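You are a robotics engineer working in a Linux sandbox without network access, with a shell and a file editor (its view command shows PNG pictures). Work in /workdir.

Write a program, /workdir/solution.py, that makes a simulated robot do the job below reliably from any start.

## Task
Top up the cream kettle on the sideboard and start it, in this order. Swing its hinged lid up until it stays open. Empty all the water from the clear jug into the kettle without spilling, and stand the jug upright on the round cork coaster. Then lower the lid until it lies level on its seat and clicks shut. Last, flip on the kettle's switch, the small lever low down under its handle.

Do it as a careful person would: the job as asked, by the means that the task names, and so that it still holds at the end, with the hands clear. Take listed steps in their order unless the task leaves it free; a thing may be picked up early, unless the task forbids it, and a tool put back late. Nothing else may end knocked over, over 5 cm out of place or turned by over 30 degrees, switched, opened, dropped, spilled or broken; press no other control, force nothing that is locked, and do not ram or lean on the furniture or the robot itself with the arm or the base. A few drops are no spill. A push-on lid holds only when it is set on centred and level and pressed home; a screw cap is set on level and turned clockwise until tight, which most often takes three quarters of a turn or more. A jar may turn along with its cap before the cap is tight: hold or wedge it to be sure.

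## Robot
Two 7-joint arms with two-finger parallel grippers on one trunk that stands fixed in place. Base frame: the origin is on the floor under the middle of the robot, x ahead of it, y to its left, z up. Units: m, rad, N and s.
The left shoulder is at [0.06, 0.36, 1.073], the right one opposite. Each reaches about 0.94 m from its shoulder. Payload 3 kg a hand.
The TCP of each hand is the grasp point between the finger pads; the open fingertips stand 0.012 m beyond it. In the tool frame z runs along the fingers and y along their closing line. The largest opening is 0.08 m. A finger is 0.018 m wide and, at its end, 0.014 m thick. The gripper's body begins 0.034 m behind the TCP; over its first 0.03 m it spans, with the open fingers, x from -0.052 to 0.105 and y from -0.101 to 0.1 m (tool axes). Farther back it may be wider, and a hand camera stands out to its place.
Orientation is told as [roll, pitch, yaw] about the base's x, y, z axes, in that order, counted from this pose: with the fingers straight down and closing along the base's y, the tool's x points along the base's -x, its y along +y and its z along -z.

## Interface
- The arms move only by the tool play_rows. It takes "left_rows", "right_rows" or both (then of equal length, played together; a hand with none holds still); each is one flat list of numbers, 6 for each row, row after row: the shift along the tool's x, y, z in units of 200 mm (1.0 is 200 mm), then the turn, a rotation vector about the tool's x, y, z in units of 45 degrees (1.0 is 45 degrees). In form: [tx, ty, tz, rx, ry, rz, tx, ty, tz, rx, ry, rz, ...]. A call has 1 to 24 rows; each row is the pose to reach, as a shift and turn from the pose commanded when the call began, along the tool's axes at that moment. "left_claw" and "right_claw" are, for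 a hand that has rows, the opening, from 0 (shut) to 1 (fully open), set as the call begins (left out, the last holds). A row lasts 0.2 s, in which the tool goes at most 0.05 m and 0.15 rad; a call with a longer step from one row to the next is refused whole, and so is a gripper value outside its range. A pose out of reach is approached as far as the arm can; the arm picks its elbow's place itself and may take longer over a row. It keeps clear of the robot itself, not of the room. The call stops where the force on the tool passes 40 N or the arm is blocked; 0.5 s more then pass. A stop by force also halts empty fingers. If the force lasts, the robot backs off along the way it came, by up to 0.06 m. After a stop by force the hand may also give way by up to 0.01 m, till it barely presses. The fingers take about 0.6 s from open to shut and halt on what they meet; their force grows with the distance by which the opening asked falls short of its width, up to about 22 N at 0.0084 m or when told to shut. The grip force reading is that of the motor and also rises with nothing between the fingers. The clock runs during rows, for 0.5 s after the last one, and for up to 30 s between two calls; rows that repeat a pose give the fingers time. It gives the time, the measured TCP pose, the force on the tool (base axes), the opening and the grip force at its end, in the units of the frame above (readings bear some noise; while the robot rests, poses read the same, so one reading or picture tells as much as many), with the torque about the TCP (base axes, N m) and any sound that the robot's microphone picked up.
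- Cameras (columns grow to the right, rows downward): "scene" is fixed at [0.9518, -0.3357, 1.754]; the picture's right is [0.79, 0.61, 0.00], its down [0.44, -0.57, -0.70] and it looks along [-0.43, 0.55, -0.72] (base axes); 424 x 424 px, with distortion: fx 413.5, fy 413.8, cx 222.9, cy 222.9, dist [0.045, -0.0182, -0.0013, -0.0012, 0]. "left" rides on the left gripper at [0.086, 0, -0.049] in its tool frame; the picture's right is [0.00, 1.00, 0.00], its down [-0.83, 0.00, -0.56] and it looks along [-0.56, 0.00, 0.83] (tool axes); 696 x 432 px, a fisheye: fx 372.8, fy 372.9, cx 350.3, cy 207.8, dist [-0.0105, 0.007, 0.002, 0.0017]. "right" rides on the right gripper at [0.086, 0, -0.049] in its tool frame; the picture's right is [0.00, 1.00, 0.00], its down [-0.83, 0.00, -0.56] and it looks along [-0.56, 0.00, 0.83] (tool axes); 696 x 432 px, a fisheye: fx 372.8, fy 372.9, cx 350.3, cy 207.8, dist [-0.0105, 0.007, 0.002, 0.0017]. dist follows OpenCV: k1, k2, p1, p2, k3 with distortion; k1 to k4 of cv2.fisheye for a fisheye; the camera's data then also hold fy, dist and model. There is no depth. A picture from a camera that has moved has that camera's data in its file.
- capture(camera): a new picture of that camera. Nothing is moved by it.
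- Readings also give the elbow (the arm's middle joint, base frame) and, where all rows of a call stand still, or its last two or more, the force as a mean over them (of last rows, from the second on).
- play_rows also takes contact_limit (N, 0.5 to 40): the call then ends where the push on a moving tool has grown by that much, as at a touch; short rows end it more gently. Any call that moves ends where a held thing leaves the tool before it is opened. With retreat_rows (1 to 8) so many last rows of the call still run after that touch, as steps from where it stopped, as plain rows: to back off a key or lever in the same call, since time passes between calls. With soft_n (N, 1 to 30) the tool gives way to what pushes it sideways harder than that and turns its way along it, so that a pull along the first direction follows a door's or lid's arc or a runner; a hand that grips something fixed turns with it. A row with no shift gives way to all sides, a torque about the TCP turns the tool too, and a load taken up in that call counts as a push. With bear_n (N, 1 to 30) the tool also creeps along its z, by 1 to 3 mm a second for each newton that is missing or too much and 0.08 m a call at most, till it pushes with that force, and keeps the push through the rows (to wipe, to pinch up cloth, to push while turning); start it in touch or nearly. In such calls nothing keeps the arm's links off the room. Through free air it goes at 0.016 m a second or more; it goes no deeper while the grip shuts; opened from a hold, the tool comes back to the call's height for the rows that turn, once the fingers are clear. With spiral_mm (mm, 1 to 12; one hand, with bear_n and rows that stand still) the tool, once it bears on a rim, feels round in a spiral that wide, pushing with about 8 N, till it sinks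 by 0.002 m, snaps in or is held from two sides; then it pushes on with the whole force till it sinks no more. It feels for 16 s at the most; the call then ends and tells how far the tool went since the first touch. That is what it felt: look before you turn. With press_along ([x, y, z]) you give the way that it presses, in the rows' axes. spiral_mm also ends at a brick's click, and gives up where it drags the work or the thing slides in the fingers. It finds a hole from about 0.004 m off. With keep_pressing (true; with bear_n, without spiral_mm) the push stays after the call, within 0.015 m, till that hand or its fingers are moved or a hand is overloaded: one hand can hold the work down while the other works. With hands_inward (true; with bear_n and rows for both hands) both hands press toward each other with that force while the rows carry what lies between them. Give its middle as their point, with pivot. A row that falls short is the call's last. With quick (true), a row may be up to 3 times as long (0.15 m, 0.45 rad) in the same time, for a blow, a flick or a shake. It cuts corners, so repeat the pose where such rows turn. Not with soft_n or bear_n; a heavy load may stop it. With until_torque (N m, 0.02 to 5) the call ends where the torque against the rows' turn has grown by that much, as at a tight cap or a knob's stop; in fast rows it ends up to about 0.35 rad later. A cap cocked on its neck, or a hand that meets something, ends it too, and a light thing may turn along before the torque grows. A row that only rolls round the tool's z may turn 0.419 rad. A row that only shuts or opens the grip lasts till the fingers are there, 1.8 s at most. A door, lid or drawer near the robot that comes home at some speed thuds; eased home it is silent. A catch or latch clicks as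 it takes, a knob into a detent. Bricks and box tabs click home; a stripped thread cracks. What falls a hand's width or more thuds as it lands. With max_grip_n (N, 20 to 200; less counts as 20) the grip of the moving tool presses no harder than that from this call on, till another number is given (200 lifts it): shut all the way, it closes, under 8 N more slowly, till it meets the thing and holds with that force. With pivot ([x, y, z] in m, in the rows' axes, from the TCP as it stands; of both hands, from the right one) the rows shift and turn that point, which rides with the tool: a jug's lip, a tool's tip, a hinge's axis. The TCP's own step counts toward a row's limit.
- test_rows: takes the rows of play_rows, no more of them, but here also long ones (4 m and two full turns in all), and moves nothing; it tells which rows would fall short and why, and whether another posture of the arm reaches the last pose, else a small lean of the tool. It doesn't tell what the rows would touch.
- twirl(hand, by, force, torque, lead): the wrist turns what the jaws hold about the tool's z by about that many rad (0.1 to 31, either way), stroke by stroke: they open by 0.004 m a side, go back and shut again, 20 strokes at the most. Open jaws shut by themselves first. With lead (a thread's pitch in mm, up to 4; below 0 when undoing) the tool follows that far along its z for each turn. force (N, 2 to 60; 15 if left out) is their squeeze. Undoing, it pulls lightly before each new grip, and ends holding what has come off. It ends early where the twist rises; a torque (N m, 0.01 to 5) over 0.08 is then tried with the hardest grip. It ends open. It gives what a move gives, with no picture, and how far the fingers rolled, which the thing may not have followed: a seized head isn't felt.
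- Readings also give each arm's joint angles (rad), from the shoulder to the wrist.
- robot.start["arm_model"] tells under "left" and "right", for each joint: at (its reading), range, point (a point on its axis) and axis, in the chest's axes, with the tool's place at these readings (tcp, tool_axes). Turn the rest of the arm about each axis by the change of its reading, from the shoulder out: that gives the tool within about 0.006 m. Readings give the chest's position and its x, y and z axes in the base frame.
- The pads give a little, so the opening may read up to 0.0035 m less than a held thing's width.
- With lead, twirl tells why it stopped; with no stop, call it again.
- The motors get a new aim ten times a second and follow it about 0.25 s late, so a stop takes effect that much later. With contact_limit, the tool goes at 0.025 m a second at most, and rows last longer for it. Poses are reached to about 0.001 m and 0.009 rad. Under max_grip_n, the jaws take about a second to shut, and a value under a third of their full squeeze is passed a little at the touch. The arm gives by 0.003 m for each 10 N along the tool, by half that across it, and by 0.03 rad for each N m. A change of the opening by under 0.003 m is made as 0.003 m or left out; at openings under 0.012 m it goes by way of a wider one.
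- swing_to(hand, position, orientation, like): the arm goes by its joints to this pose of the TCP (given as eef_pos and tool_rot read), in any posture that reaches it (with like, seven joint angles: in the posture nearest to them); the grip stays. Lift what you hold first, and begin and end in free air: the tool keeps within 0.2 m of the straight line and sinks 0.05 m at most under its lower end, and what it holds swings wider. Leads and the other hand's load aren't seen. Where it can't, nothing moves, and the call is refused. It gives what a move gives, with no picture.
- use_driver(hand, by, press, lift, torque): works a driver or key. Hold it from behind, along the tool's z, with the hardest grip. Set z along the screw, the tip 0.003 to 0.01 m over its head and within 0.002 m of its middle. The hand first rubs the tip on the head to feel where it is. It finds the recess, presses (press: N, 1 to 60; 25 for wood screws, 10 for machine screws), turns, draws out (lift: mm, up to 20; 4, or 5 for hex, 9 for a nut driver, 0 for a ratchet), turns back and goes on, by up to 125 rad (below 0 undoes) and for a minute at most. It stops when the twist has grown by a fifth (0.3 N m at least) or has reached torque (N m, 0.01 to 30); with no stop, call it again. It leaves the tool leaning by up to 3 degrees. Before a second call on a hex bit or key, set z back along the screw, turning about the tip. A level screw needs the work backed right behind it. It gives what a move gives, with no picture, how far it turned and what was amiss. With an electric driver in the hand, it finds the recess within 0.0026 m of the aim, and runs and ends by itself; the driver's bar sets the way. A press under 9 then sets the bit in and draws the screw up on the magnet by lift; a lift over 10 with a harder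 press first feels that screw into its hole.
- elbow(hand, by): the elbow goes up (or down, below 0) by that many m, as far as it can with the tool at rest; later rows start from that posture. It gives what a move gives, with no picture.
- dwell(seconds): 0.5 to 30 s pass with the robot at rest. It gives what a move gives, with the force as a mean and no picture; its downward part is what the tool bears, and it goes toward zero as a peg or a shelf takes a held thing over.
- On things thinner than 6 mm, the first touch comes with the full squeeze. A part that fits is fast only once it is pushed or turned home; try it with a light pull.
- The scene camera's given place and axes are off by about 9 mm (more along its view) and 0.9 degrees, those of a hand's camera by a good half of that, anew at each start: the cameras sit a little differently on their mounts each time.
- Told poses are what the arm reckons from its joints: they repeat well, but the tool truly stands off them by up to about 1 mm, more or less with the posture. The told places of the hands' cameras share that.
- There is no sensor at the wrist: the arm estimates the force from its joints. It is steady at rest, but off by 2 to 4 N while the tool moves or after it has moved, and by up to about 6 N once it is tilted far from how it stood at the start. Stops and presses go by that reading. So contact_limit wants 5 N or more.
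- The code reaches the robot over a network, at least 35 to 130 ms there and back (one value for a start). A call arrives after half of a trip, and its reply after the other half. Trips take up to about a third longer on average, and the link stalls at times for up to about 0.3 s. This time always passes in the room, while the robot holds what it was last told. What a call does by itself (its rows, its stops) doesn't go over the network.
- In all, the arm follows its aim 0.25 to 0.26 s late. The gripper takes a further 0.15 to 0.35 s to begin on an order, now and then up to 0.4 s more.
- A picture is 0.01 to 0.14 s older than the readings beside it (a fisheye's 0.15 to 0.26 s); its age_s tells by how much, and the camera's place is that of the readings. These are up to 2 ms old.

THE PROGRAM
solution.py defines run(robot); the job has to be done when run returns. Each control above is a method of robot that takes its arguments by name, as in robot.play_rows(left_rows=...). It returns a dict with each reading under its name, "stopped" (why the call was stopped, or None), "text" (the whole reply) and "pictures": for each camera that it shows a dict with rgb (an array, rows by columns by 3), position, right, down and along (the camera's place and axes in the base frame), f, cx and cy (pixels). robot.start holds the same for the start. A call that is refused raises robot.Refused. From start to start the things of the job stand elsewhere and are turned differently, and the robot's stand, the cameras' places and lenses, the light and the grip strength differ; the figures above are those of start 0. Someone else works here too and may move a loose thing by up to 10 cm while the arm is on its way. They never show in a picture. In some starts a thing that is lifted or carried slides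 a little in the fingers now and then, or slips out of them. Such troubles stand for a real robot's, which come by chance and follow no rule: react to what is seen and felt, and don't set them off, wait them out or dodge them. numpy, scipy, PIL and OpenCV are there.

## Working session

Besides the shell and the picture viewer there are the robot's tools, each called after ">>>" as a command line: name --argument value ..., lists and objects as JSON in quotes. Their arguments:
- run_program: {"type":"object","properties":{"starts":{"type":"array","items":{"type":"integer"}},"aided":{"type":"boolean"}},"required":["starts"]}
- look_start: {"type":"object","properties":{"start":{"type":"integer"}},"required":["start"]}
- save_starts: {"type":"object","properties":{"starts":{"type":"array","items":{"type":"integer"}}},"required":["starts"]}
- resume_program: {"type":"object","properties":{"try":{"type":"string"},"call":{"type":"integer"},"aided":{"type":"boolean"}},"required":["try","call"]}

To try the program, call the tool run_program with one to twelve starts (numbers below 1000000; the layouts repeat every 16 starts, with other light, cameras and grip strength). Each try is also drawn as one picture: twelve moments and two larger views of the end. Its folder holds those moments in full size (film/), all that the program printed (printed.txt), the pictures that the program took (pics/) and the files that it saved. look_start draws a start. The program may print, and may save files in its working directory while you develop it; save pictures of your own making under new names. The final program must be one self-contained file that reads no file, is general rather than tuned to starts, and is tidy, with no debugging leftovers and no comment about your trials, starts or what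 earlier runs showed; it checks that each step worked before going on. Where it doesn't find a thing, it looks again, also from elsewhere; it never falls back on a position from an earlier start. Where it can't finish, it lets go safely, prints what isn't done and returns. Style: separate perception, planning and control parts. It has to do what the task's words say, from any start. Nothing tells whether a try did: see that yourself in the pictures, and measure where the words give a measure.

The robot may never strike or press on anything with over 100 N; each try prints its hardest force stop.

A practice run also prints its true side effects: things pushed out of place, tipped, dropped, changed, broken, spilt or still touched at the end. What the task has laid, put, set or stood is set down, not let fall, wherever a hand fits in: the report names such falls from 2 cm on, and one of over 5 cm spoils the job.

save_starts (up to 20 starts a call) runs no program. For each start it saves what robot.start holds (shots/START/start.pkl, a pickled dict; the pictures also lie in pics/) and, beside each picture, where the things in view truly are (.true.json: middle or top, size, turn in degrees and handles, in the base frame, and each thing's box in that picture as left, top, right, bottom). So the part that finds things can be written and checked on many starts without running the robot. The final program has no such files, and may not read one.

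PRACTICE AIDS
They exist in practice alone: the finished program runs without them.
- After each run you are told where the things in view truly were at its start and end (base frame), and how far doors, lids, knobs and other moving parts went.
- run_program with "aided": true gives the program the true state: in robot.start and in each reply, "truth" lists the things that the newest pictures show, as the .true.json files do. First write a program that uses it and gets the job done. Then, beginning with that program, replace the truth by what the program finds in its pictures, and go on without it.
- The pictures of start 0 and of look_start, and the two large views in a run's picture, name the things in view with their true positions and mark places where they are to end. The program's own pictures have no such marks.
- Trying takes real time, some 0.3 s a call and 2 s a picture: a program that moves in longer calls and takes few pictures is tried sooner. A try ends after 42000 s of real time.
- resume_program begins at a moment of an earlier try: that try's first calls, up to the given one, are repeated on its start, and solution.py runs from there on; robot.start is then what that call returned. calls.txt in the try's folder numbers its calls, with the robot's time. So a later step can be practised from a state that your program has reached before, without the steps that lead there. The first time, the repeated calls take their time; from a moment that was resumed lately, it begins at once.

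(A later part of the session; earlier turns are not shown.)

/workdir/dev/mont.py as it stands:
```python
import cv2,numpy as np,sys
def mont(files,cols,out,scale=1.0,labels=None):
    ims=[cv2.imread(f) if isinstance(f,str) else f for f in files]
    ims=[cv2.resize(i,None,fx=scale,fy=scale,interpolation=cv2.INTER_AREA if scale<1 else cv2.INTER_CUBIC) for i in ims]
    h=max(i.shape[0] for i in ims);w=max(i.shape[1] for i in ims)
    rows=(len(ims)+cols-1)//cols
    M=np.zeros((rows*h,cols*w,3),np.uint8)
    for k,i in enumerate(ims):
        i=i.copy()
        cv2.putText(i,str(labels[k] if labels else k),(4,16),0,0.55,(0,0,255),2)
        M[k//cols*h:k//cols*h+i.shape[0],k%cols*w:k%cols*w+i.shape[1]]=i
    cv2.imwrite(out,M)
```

View /workdir/dev/m_left.png

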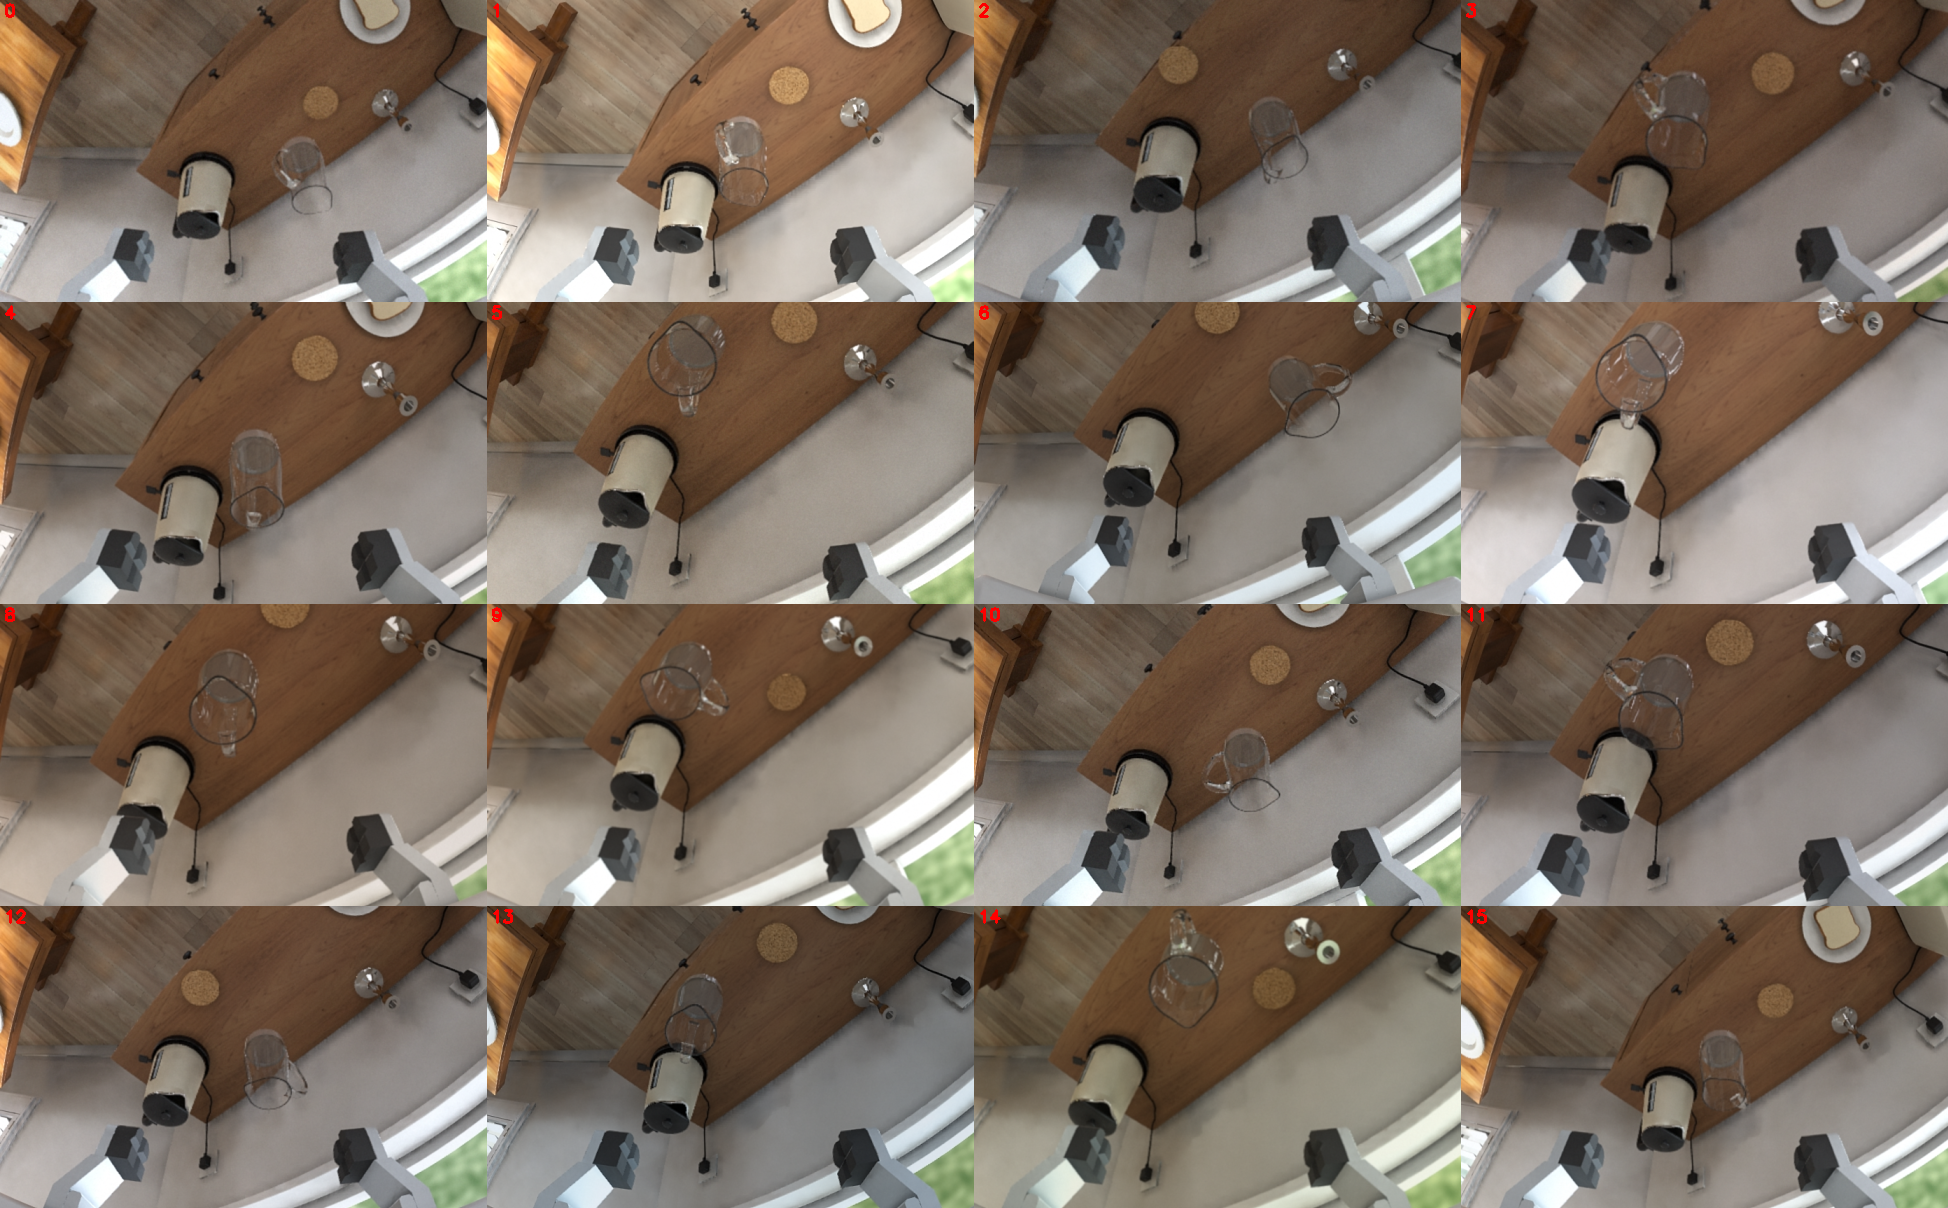

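```bash
cd /workdir; cat > lib.py <<'E'
import numpy as np, cv2, pickle
from scipy.spatial.transform import Rotation as Rot
R0=np.diag([-1.,1,-1]); UP=np.array([0,0,1.])
A=lambda *a: np.array(a,float)
def unit(v): v=np.asarray(v,float); return v/np.linalg.norm(v)
def hd(deg): return A(np.cos(np.radians(deg)),np.sin(np.radians(deg)),0)
def rv(v): return Rot.from_rotvec(v).as_matrix()
def rpy2R(r): return Rot.from_euler('xyz',r).as_matrix()@R0
def R2rpy(R): return Rot.from_matrix(R@R0.T).as_euler('xyz')
def frame(z,xh):
    z=unit(z);x=unit(xh-z*(z@xh));return np.column_stack([x,np.cross(z,x),z])
def rod(a,t):
    K=np.array([[0,-a[2],a[1]],[a[2],0,-a[0]],[-a[1],a[0],0]])
    return np.eye(3)+np.sin(t)*K+(1-np.cos(t))*K@K
class Kin:
    def __init__(s,m,chest):
        s.at=np.array(m['at']);s.rng=np.array(m['range']);s.pt=np.array(m['point'])+chest
        s.ax=np.array([unit(a) for a in m['axis']]);s.tcp=np.array(m['tcp'])+chest
        s.R=Rot.from_matrix(np.array(m['tool_axes']).T).as_matrix()
    def fk(s,q,full=False):
        R=np.eye(3);t=np.zeros(3);P=[];X=[]
        for i in range(7):
            P.append(R@s.pt[i]+t);X.append(R@s.ax[i])
            Ri=rod(s.ax[i],q[i]-s.at[i]);t=t+R@(s.pt[i]-Ri@s.pt[i]);R=R@Ri
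        p=R@s.tcp+t
        if full: return p,R@s.R,np.array(P),np.array(X)
        return p,R@s.R
    def ik(s,p,R,q,it=100,mid=0.05):
        q=np.array(q,float);lo,hi=s.rng[:,0]+0.03,s.rng[:,1]-0.03
        for k in range(it):
            pp,RR,P,X=s.fk(q,True)
            e=np.r_[p-pp,0.3*Rot.from_matrix(R@RR.T).as_rotvec()]
            n=np.linalg.norm(e)
            if n<2e-4: break
            J=np.vstack([np.cross(X,pp-P).T,0.3*X.T])
            Ji=J.T@np.linalg.inv(J@J.T+(1e-4+0.02*n)*np.eye(6))
            u=(q-(lo+hi)/2)/((hi-lo)/2)
            dq=Ji@e-(np.eye(7)-Ji@J)@(mid*u**3)*(k<it*0.6)
            q=np.clip(q+dq*min(1,0.4/np.abs(dq).max()),lo,hi)
        return q,n
CAMP=A(0.086,0,-0.049);CAMR=np.column_stack([[0,1,0],unit([-0.826,0,-0.563]),unit([-0.563,0,0.826])])
def view_pose(eye,at,up=UP):
    """tool pose for the camera at eye looking at 'at', picture's up toward up"""
    z=unit(at-eye);d=unit(-up+z*(z@up));Rc=np.column_stack([np.cross(d,z),d,z])
    R=Rc@CAMR.T
    return eye-R@CAMP,R
class Cam:
    def __init__(s,p):
        s.p=p;s.o=np.array(p['position'],float);s.R=Rot.from_matrix(np.column_stack([p['right'],p['down'],p['along']])).as_matrix()
        s.f=A(p['f'],p['fy']);s.c=A(p['cx'],p['cy']);s.d=np.array(p['dist'],float);s.fish=p['model']=='fisheye';s.rgb=p.get('rgb')
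    def proj(s,P):
        X=(np.asarray(P,float)-s.o)@s.R
        if s.fish:
            r=np.hypot(X[...,0],X[...,1])+1e-12;t=np.arctan2(r,X[...,2]);t2=t*t
            td=t*(1+t2*(s.d[0]+t2*(s.d[1]+t2*(s.d[2]+t2*s.d[3]))))
            return X[...,:2]*(td/r)[...,None]*s.f+s.c
        x=X[...,0]/X[...,2];y=X[...,1]/X[...,2];r2=x*x+y*y;k1,k2,p1,p2,k3=s.d
        g=1+r2*(k1+r2*(k2+r2*k3))
        return np.stack([x*g+2*p1*x*y+p2*(r2+2*x*x),y*g+p1*(r2+2*y*y)+2*p2*x*y],-1)*s.f+s.c
    def ray(s,uv):
        uv=np.asarray(uv,float);m=(uv-s.c)/s.f
        if s.fish:
            td=np.linalg.norm(m,axis=-1)+1e-12;t=td.copy()
            for _ in range(8):
                t2=t*t;t=td/(1+t2*(s.d[0]+t2*(s.d[1]+t2*(s.d[2]+t2*s.d[3]))))
            v=np.concatenate([m*(np.sin(t)/td)[...,None],np.cos(t)[...,None]],-1)
        else:
            K=np.array([[s.f[0],0,s.c[0]],[0,s.f[1],s.c[1]],[0,0,1]])
            m=cv2.undistortPoints(uv.reshape(-1,1,2),K,s.d).reshape(uv.shape)
            v=np.concatenate([m,np.ones(m.shape[:-1]+(1,))],-1);v/=np.linalg.norm(v,axis=-1,keepdims=True)
        return v@s.R.T
    def plane(s,uv,z,n=UP):
        v=s.ray(uv);return s.o+v*((z-s.o@n)/(v@n))[...,None]
def load(f):
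    import json
    p=json.load(open(f.replace('.png','.json')));p['rgb']=cv2.imread(f)[...,::-1].copy();return Cam(p)
def tri(cams,uvs):
    M=np.zeros((3,3));b=np.zeros(3)
    for c,u in zip(cams,uvs):
        v=c.ray(A(*u));Q=np.eye(3)-np.outer(v,v);M+=Q;b+=Q@c.o
    return np.linalg.solve(M,b)
MODEL=None
class Arm:
    def __init__(s,robot,h='left',model=None):
        s.r=robot;s.h=h;s.take(robot.start);s.cp,s.cR=s.p.copy(),s.R.copy()
        s.kin=Kin((robot.start.get('arm_model') or MODEL)[h],A(0,0,1.073))
    def take(s,d):
        s.d=d;h=s.h
        s.p=np.array(d[h+'_eef_pos']);s.R=rpy2R(d[h+'_tool_rot']);s.q=np.array(d[h+'_joint angles'])
        s.F=np.array(d[h+'_wrist_force']);s.T=np.array(d[h+'_wrist_torque']);s.w=d[h+'_grip_width'];s.gf=d[h+'_grasp_force']
        return d
    def say(s,tag=''):
        extra={k:v for k,v in s.d.items() if not k.startswith(('left','right','chest')) and k not in('text','pictures','truth','clock','arm_model') and v}
        print(tag,'t',s.d['clock'],'p',s.p,'err',np.round((s.p-s.cp)*1e3,1),np.round(np.degrees(Rot.from_matrix(s.R@s.cR.T).magnitude()),1),'F',s.F,'T',s.T,'w',s.w,s.gf,'q',np.round(s.q,2),extra)
    def best(s,p,R,n=12):
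        rs=np.random.RandomState(0);out=[]
        for k in range(n):
            q,e=s.kin.ik(p,R,s.q+(k>0)*rs.randn(7)*A(.3,.3,.3,.3,1.2,.8,1.5))
            if e<1e-3:
                m=np.minimum(q-s.kin.rng[:,0],s.kin.rng[:,1]-q).min()
                el=s.kin.fk(q,True)[2][3]
                out.append((np.linalg.norm(q-s.q)*0.1-min(m,0.5)-el[2]*2,k,q))
        return min(out)[2] if out else None
    def swing(s,p,R,like=None):
        if like is None: like=s.best(p,R)
        if like is None: print('no ik',p);return None
        try: d=s.r.swing_to(hand=s.h,position=[float(x) for x in p],orientation=[float(x) for x in R2rpy(R)],like=[float(x) for x in like])
        except s.r.Refused as e: print('refused',e);return None
        s.cp,s.cR=np.array(p),R;s.take(d)
        if d['stopped']: s.cp,s.cR=s.p.copy(),s.R.copy()
        return d
    def path(s,poses,claw=None,**kw):
        for i in range(0,len(poses),24):
            part=poses[i:i+24];rows=[]
            for p,R in part: rows+=list(s.cR.T@(p-s.cp)/0.2)+list(Rot.from_matrix(s.cR.T@R).as_rotvec()/(np.pi/4))
            a={s.h+'_rows':[float(x) for x in rows],**kw}
            if claw is not None: a[s.h+'_claw']=claw
            d=s.take(s.r.play_rows(**a));s.cp,s.cR=part[-1]
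            if d['stopped']:
                s.cp,s.cR=s.p.copy(),s.R.copy();break
        return d
    def line(s,p,R=None,v=0.04,w=0.12,**kw):
        if R is None:R=s.cR
        r=Rot.from_matrix(R@s.cR.T).as_rotvec();n=int(max(1,np.ceil(np.linalg.norm(p-s.cp)/v),np.ceil(np.linalg.norm(r)/w)))
        return s.path([(s.cp+(p-s.cp)*k/n,rv(r*k/n)@s.cR) for k in range(1,n+1)],**kw)
    def grip(s,c,n=1,**kw): return s.path([(s.cp,s.cR)]*n,claw=c,**kw)
def things(d): return {t['name']:t for t in d.get('truth',[])}
E
python3 - <<'E'
import pickle
d=pickle.load(open('/workdir/shots/0/start.pkl','rb'))
s=open('/workdir/lib.py').read().replace('MODEL=None','MODEL='+repr(d['arm_model']))
open('/workdir/lib.py','w').write(s)
E
cat > solution.py <<'E'
from lib import *
def run(robot):
    import os; print(os.getcwd(), os.listdir('.'))
    a=Arm(robot);print(robot.start.get('truth'))
    T=things(robot.start)
    J=np.array(T['water jug']['centre']);K=np.array(T['kettle lid']['centre']);yaw=T['water jug']['yaw']
    views=[(J+hd(yaw-90)*0.27+UP*0.06,J),(J+hd(yaw-90)*0.22+UP*0.2,J),(J+hd(yaw)*0.3+UP*0.1,J),(J+hd(yaw-45)*0.26+UP*0.12,J),
      (K+hd(225)*0.28+UP*0.04,K-UP*0.07),(K+hd(180)*0.18+UP*0.2,K),(K+hd(135)*0.15+UP*0.24,K),(K+hd(210)*0.2+UP*0.1,K)]
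    for e,t in views:
        p,R=view_pose(e,t)
        d=a.swing(p,R)
        if d is None: continue
        a.say()
        c=robot.capture(camera='left')
    print(d['text']);print(c.keys(),c['text'])
    d=a.line(a.cp+UP*0.15);print(d['text'],d['pictures'].keys())
    p,R=view_pose(J+UP*0.33,J,hd(0));a.swing(p,R);a.say();robot.capture(camera='left');robot.capture(camera='scene');robot.capture(camera='right')
    print(robot.test_rows(left_rows=[0,0,0.5,0,0,0, 0,0,3,0,0,0]))
E
python3 - <<'E'
import sys;sys.path.insert(0,'/workdir')
from lib import *
c=load('/workdir/shots/0/pics/000_left.png')
for uv in [(195,243),(335,322),(600,160),(410,3),(300,112)]:
    P=c.plane(A(*uv),0.82);print(uv,P,P@hd(45),P@hd(135))
E
```

```text
(195, 243) [ 0.85130338 -0.10228511  0.82      ] 0.5296359014928416 -0.6742888883195838
(335, 322) [1.1261821  0.22324028 0.82      ] 0.9541857138815687 -0.6384762884509654
(600, 160) [0.62205989 0.82288621 0.82      ] 1.02173118758319 0.14200565717995164
(410, 3) [0.34515526 0.36335491 0.82      ] 0.500992348642886 0.012869096672690523
(300, 112) [0.54218586 0.17474957 0.82      ] 0.5069499104249915 -0.25981669255982837
```

>>> run_program --starts '[0]' --aided true

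```text
start 0: the program crashed; ended at 0 s after 0 calls; force stops 0; side effects: none; picture: runs/002_start0/film.png
truly, at the start (base frame, m): kettle lid middle [0.862, 0.14, 1.035], turned to -0.0 degrees (shut 0.0, open 82.0); water jug middle [0.751, 0.406, 0.925], turned -123.0 degrees; kettle middle [0.881, 0.12, 0.934], turned -45.0 degrees; coaster middle [0.603, 0.469, 0.823], turned 126.0 degrees; kettle switch middle [0.83, 0.035, 0.858], turned to 0.0 degrees (shut 0.0, open 14.0)
truly, at the end (base frame, m): kettle lid middle [0.862, 0.14, 1.035], turned to -0.0 degrees (shut 0.0, open 82.0); water jug middle [0.751, 0.406, 0.925], turned -123.0 degrees; kettle middle [0.881, 0.12, 0.934], turned -45.0 degrees; coaster middle [0.603, 0.469, 0.823], turned 126.0 degrees; kettle switch middle [0.83, 0.035, 0.858], turned to 0.0 degrees (shut 0.0, open 14.0)
truly, parts that move: kettle lid turns from 0 (shut) to 82 (open) degrees: -0 at the start, -0 to -0 on the way, -0 at the end; kettle switch turns from 0 (shut) to 14 (open) degrees: 0 at the start, 0 to 0 on the way, 0 at the end
Traceback (most recent call last):
  File "solution.py", line 1, in <module>
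    from lib import *
ModuleNotFoundError: No module named 'lib'
```

```bash
cd /workdir; mv lib.py dev/lib.py; tail -n +2 solution.py > dev/e1.py; cat dev/lib.py dev/e1.py > solution.py
```

```text
(no output)
```

>>> run_program --starts '[0]' --aided true

```text
start 0: the program ran to its end; ended at 33 s after 22 calls; force stops 1, the hardest at 113 N; side effects: none; picture: runs/003_start0/film.png
truly, at the start (base frame, m): kettle lid middle [0.862, 0.14, 1.035], turned to -0.0 degrees (shut 0.0, open 82.0); water jug middle [0.751, 0.406, 0.925], turned -123.0 degrees; kettle middle [0.881, 0.12, 0.934], turned -45.0 degrees; coaster middle [0.603, 0.469, 0.823], turned 126.0 degrees; kettle switch middle [0.83, 0.035, 0.858], turned to 0.0 degrees (shut 0.0, open 14.0)
truly, at the end (base frame, m): kettle lid middle [0.862, 0.14, 1.035], turned to -0.0 degrees (shut 0.0, open 82.0); water jug middle [0.751, 0.406, 0.925], turned -123.0 degrees; kettle middle [0.881, 0.12, 0.934], turned -45.0 degrees; coaster middle [0.603, 0.469, 0.823], turned 126.0 degrees; kettle switch middle [0.83, 0.035, 0.858], turned to 0.0 degrees (shut 0.0, open 14.0); candlestick middle [0.595, 0.672, 0.89], turned -135.0 degrees
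truly, parts that move: kettle lid turns from 0 (shut) to 82 (open) degrees: -0 at the start, -0 to -0 on the way, -0 at the end; kettle switch turns from 0 (shut) to 14 (open) degrees: 0 at the start, 0 to 0 on the way, 0 at the end; top sideboard drawer slides from 0 (shut) to 318 (open) mm: 0 at the start, 0 to 0 on the way, 0 at the end
eys(['stopped', 'text', 'taken', 'truth', 'pictures']) taken
clock: 29.7
left_eef_pos: [0.741, 0.0707, 1.2062]
left_tool_rot: [-3.118, 1.44, 0.547]
left_wrist_force: [0.2, -0.8, -2.2]
left_wrist_torque: [-0.08, -0.34, -0.03]
left_grip_width: 0.08
left_grasp_force: 0.0
left_joint angles: [-0.218, 0.606, 1.066, 1.742, -2.281, 1.6, -1.15]
left_elbow: [0.283, 0.336, 1.3098]
right_eef_pos: [0.4747, -0.1037, 1.328]
right_tool_rot: [0.0, -0.001, -0.002]
right_wrist_force: [0.7, -0.9, 0.3]
right_wrist_torque: [0.07, 0.07, 0.17]
right_grip_width: 0.08
right_grasp_force: 0.1
right_joint angles: [0.447, -0.162, 0.094, 1.588, 0.016, 1.714, 0.543]
right_elbow: [0.084, -0.34, 1.3981]
left joints allow a turn about the tool's z of: [2.443, -3.491]
chest position: [-0.0, 0.0003, 1.073]
chest axes: [[1.0, 0.0, -0.0002], [0.0, 1.0, -0.0002], [0.0002, 0.0002, 1.0]]
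stops so far: 1, the hardest at 113 N dict_keys([])
 t 32.8 p [0.7075 0.4066 1.1664] err [-0.   0.6  0.3] 0.3 F [ 0.1 -0.3 -1.4] T [-0.17 -0.21  0.04] w 0.08 0.0 q [-1.6   0.39  1.62  2.02 -0.62  0.6  -2.82] {'stops so far': '1, the hardest at 113 N'}
{'stopped': None, 'text': 'left hand would fall short: row 2 (row 2: the arm is stretched; short by 0.166 m and 0.0 rad; no clear posture reaches the last pose from here)', 'left hand would fall short': 'row 2 (row 2: the arm is stretched; short by 0.166 m and 0.0 rad; no clear posture reaches the last pose from here)', 'truth': [{'name': 'kettle lid', 'centre': [0.862, 0.14, 1.035], 'handles': [[0.85, 0.151, 1.058]], 'moves': 'turns', 'axis': [0.71, 0.71, 0.0], 'pivot': [0.903, 0.099, 1.035], 'now': -0.0, 'shut_open': [0.0, 82.0]}, {'name': 'water jug', 'centre': [0.751, 0.406, 0.925], 'size': [0.175, 0.119, 0.21], 'yaw': -123.0, 'tilt': 0, 'foot_top_z': [0.82, 1.03], 'handles': [[0.708, 0.338, 0.954]]}, {'name': 'kettle', 'centre': [0.881, 0.12, 0.934], 'size': [0.219, 0.156, 0.196], 'yaw': -45.0, 'tilt': 0, 'foot_top_z': [0.836, 1.032], 'handles': [[0.948, 0.054, 0.949]]}, {'name': 'coaster', 'centre': [0.603, 0.469, 0.823], 'size': [0.1, 0.1, 0.006], 'yaw': 126.0, 'tilt': 0, 'foot_top_z': [0.82, 0.826]}, {'name': 'kettle switch', 'centre': [0.83, 0.035, 0.858], 'handles': [[0.829, 0.03, 0.862]], 'moves': 'turns', 'axis': [0.97, -0.26, 0.0], 'pivot': [0.84, 0.072, 0.858], 'now': 0.0, 'shut_open': [0.0, 14.0]}, {'name': 'candlestick', 'centre': [0.595, 0.672, 0.89], 'size': [0.09, 0.09, 0.14], 'yaw': -135.0, 'tilt': 0, 'foot_top_z': [0.82, 0.96]}], 'pictures': {}}
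```

```bash
cd /workdir; cut -c1-330 runs/003_start0/printed.txt | head -14; cat runs/003_start0/calls.txt | cut -c1-200; ls runs/003_start0 runs/003_start0/*/
```

```text
/workdir/runs/003_start0 ['.link', 'solution.py', 'printed.txt', 'pics']
[{'name': 'kettle lid', 'centre': [0.862, 0.14, 1.035], 'handles': [[0.85, 0.151, 1.058]], 'moves': 'turns', 'axis': [0.71, 0.71, 0.0], 'pivot': [0.903, 0.099, 1.035], 'now': -0.0, 'shut_open': [0.0, 82.0]}, {'name': 'water jug', 'centre': [0.751, 0.406, 0.925], 'size': [0.175, 0.119, 0.21], 'yaw': -123.0, 'tilt': 0, 'foot_top_z
 t 3.4 p [0.6    0.479  0.9576] err [0. 0. 0.] 0.0 F [-0.4 -4.1 -3.4] T [-0.53 -0.18  0.18] w 0.08 0.0 q [-0.47  0.58 -0.14  2.26  1.95  1.95  0.26] {'stopped': 'stopped (left hand): the force on the tool passed its limit at 113 N (the readings are from after the stop); the commanded pose is now the measured one', 'stops so far'
 t 5.3 p [0.5969 0.5058 1.0331] err [-0.3 -0.1  0.1] 0.1 F [ 0.1 -2.1 -3.2] T [-0.2  -0.38  0.09] w 0.08 0.2 q [-0.42  0.06 -0.12  2.42  1.85  1.19  0.64] {'stops so far': '1, the hardest at 113 N'}
 t 11.2 p [0.6257 0.2139 0.9555] err [-0.4  0.3 -0.1] 0.2 F [-0.7 -1.6 -2.7] T [-0.04 -0.05  0.08] w 0.08 0.1 q [ 0.27  0.71  0.41  2.   -1.83  2.05 -0.54] {'stops so far': '1, the hardest at 113 N'}
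 t 13.6 p [0.5575 0.3649 0.9679] err [-0.3 -0.  -0.4] 0.2 F [-1.4 -2.1 -3.9] T [ 0.04 -0.44  0.2 ] w 0.08 0.0 q [ 0.03  0.12  0.09  2.8  -2.82  1.53 -0.08] {'stops so far': '1, the hardest at 113 N'}
 t 16.9 p [ 0.7109 -0.0109  1.002 ] err [-0.4 -0.2 -0. ] 0.2 F [ 1.3 -0.8 -1.8] T [ 0.04 -0.26  0.18] w 0.08 0.1 q [ 0.6   0.98  0.32  1.32 -1.96  1.87 -0.93] {'stops so far': '1, the hardest at 113 N'}
 t 19.6 p [0.7086 0.1406 1.1401] err [-0.6  0.6  0.3] 0.1 F [-0.2 -2.4 -2.8] T [ 0.02 -0.39  0.27] w 0.08 0.1 q [ 0.18  0.11  0.16  2.   -2.26  0.44 -0.76] {'stops so far': '1, the hardest at 113 N'}
 t 24.1 p [0.7629 0.2387 1.1763] err [-0.3 -0.1 -0.3] 0.3 F [-0.5 -2.3 -4.1] T [-0.4  -0.27  0.19] w 0.08 0.0 q [-1.14  1.12  1.55  1.9  -0.96  0.27 -3.36] {'stops so far': '1, the hardest at 113 N'}
 t 28.3 p [0.7408 0.0702 1.0566] err [-0.   0.2  0.2] 0.3 F [-0.4 -0.5 -3.1] T [ 0.07 -0.38  0.01] w 0.08 0.1 q [-0.11  0.82  0.93  1.79 -2.42  1.74 -0.97] {'stops so far': '1, the hardest at 113 N'}
clock: 28.3
left_eef_pos: [0.7408, 0.0702, 1.0566]
left_tool_rot: [-3.129, 1.436, 0.532]
left_wrist_force: [-0.4, -0.5, -3.1]
1 3.4 s swing_to
2 3.5 s capture
3 5.3 s swing_to
4 5.4 s capture
5 11.2 s swing_to
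6 11.2 s capture
7 13.6 s swing_to
8 13.7 s capture
9 16.9 s swing_to
10 16.9 s capture
11 19.6 s swing_to
12 19.7 s capture
13 24.1 s swing_to
14 24.2 s capture
15 28.3 s swing_to
16 28.4 s capture
17 29.7 s play_rows
18 32.8 s swing_to
19 32.8 s capture
20 32.9 s capture
21 33.0 s capture
22 33.0 s test_rows
runs/003_start0:
calls.txt
film
film.png
pics
printed.txt
solution.py

runs/003_start0/film/:
00_0s.png
01_5s.png
02_5s.png
03_11s.png
04_17s.png
05_17s.png
06_24s.png
07_24s.png
08_30s.png
09_33s.png
10_33s.png
11_33s.png

runs/003_start0/pics/:
000_left.json
000_left.png
000_right.json
000_right.png
000_scene.json
000_scene.png
002_left.json
002_left.png
005_left.json
005_left.png
008_left.json
008_left.png
010_left.json
010_left.png
013_left.json
013_left.png
015_left.json
015_left.png
018_left.json
018_left.png
020_left.json
020_left.png
024_left.json
024_left.png
025_scene.json
025_scene.png
026_right.json
026_right.png
```

View /workdir/runs/003_start0/film.png

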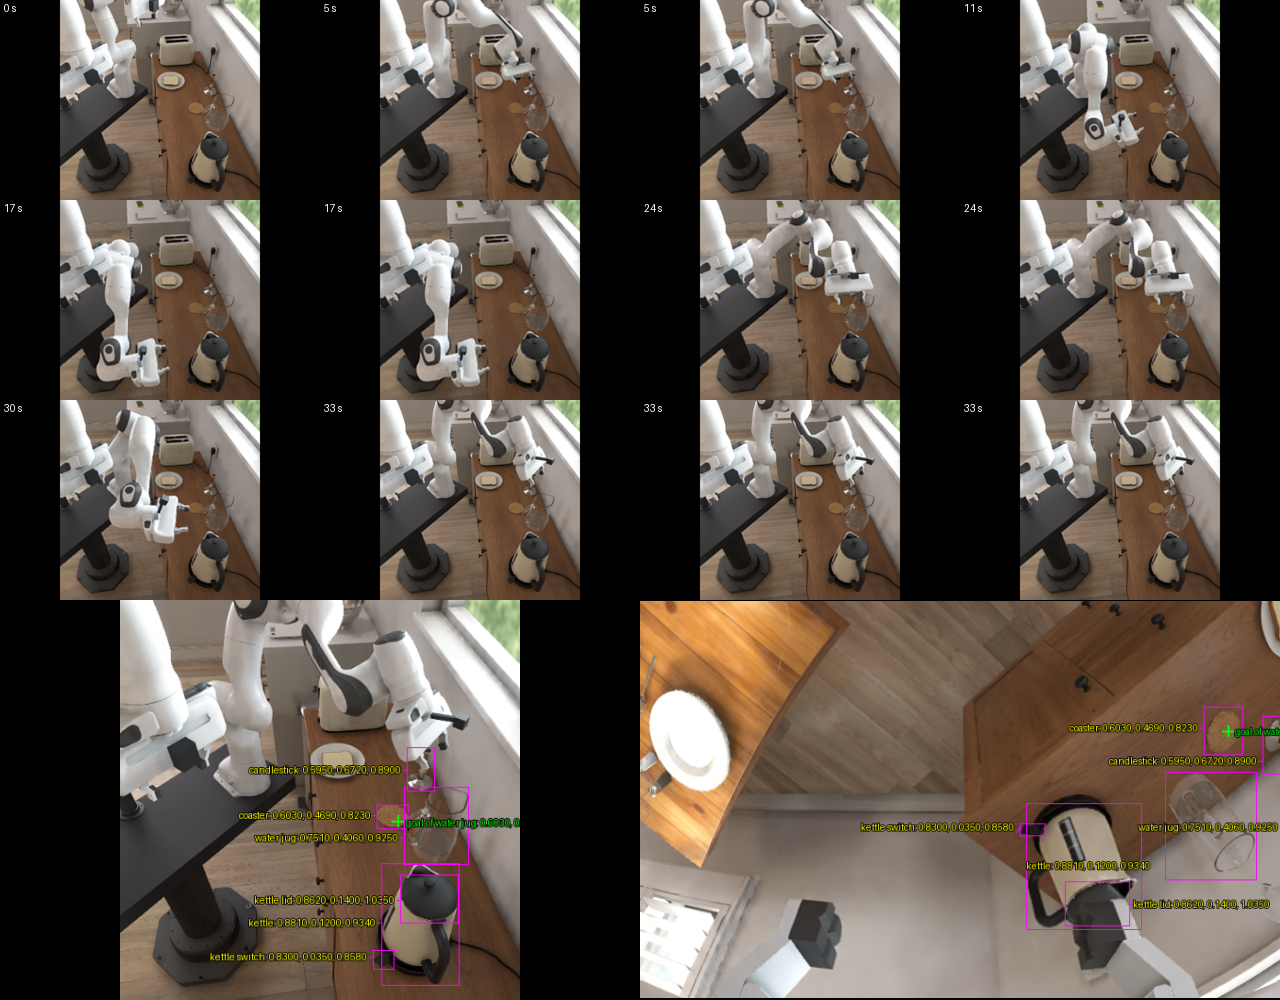

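```bash
cd /workdir; python3 -c "
import sys;sys.path.insert(0,'dev')
from mont import *
from lib import *
P='runs/003_start0/pics/'
mont([P+f'{i:03d}_left.png' for i in (2,5,8,10,24)],2,'dev/a.png',1.3,(2,5,8,10,24))
mont([P+f'{i:03d}_left.png' for i in (13,15,18,20)],2,'dev/b.png',1.3,(13,15,18,20))
k=Kin(MODEL['left'],A(0,0,1.073))
print(k.fk([-0.47,0.58,-0.14,2.26,1.95,1.95,0.26],True))
J=A(0.751,0.406,0.925);print(view_pose(J+hd(-213)*0.27+UP*0.06,J))
"
```

```text
(array([0.60109362, 0.47914292, 0.95644531]), array([[-0.33940851, -0.65389334,  0.67618441],
       [ 0.2046706 , -0.75297132, -0.62541517],
       [ 0.91810229, -0.07387616,  0.38939762]]), array([[0.06      , 0.36      , 1.073     ],
       [0.06      , 0.36      , 1.073     ],
       [0.21439641, 0.43844746, 1.33731656],
       [0.27011032, 0.47961748, 1.29255967],
       [0.417497  , 0.60904712, 0.95229626],
       [0.417497  , 0.60904712, 0.95229626],
       [0.53350782, 0.54172215, 0.91750922]]), array([[ 0.        ,  0.        , -1.        ],
       [-0.4529165 ,  0.89155294,  0.        ],
       [-0.48853756, -0.24814371, -0.83651405],
       [-0.55247792,  0.83001549,  0.07643584],
       [-0.21051807, -0.22760023,  0.95072619],
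       [-0.54473418, -0.7802678 , -0.30732202],
       [-0.67618437,  0.62541525, -0.38939757]]))
(array([0.58945446, 0.5109089 , 0.92327896]), array([[-3.10768260e-01, -5.44639035e-01,  7.78968170e-01],
       [ 2.01815267e-01, -8.38670568e-01, -5.05867845e-01],
       [ 9.28813053e-01, -1.38777878e-17,  3.70548665e-01]]))
```

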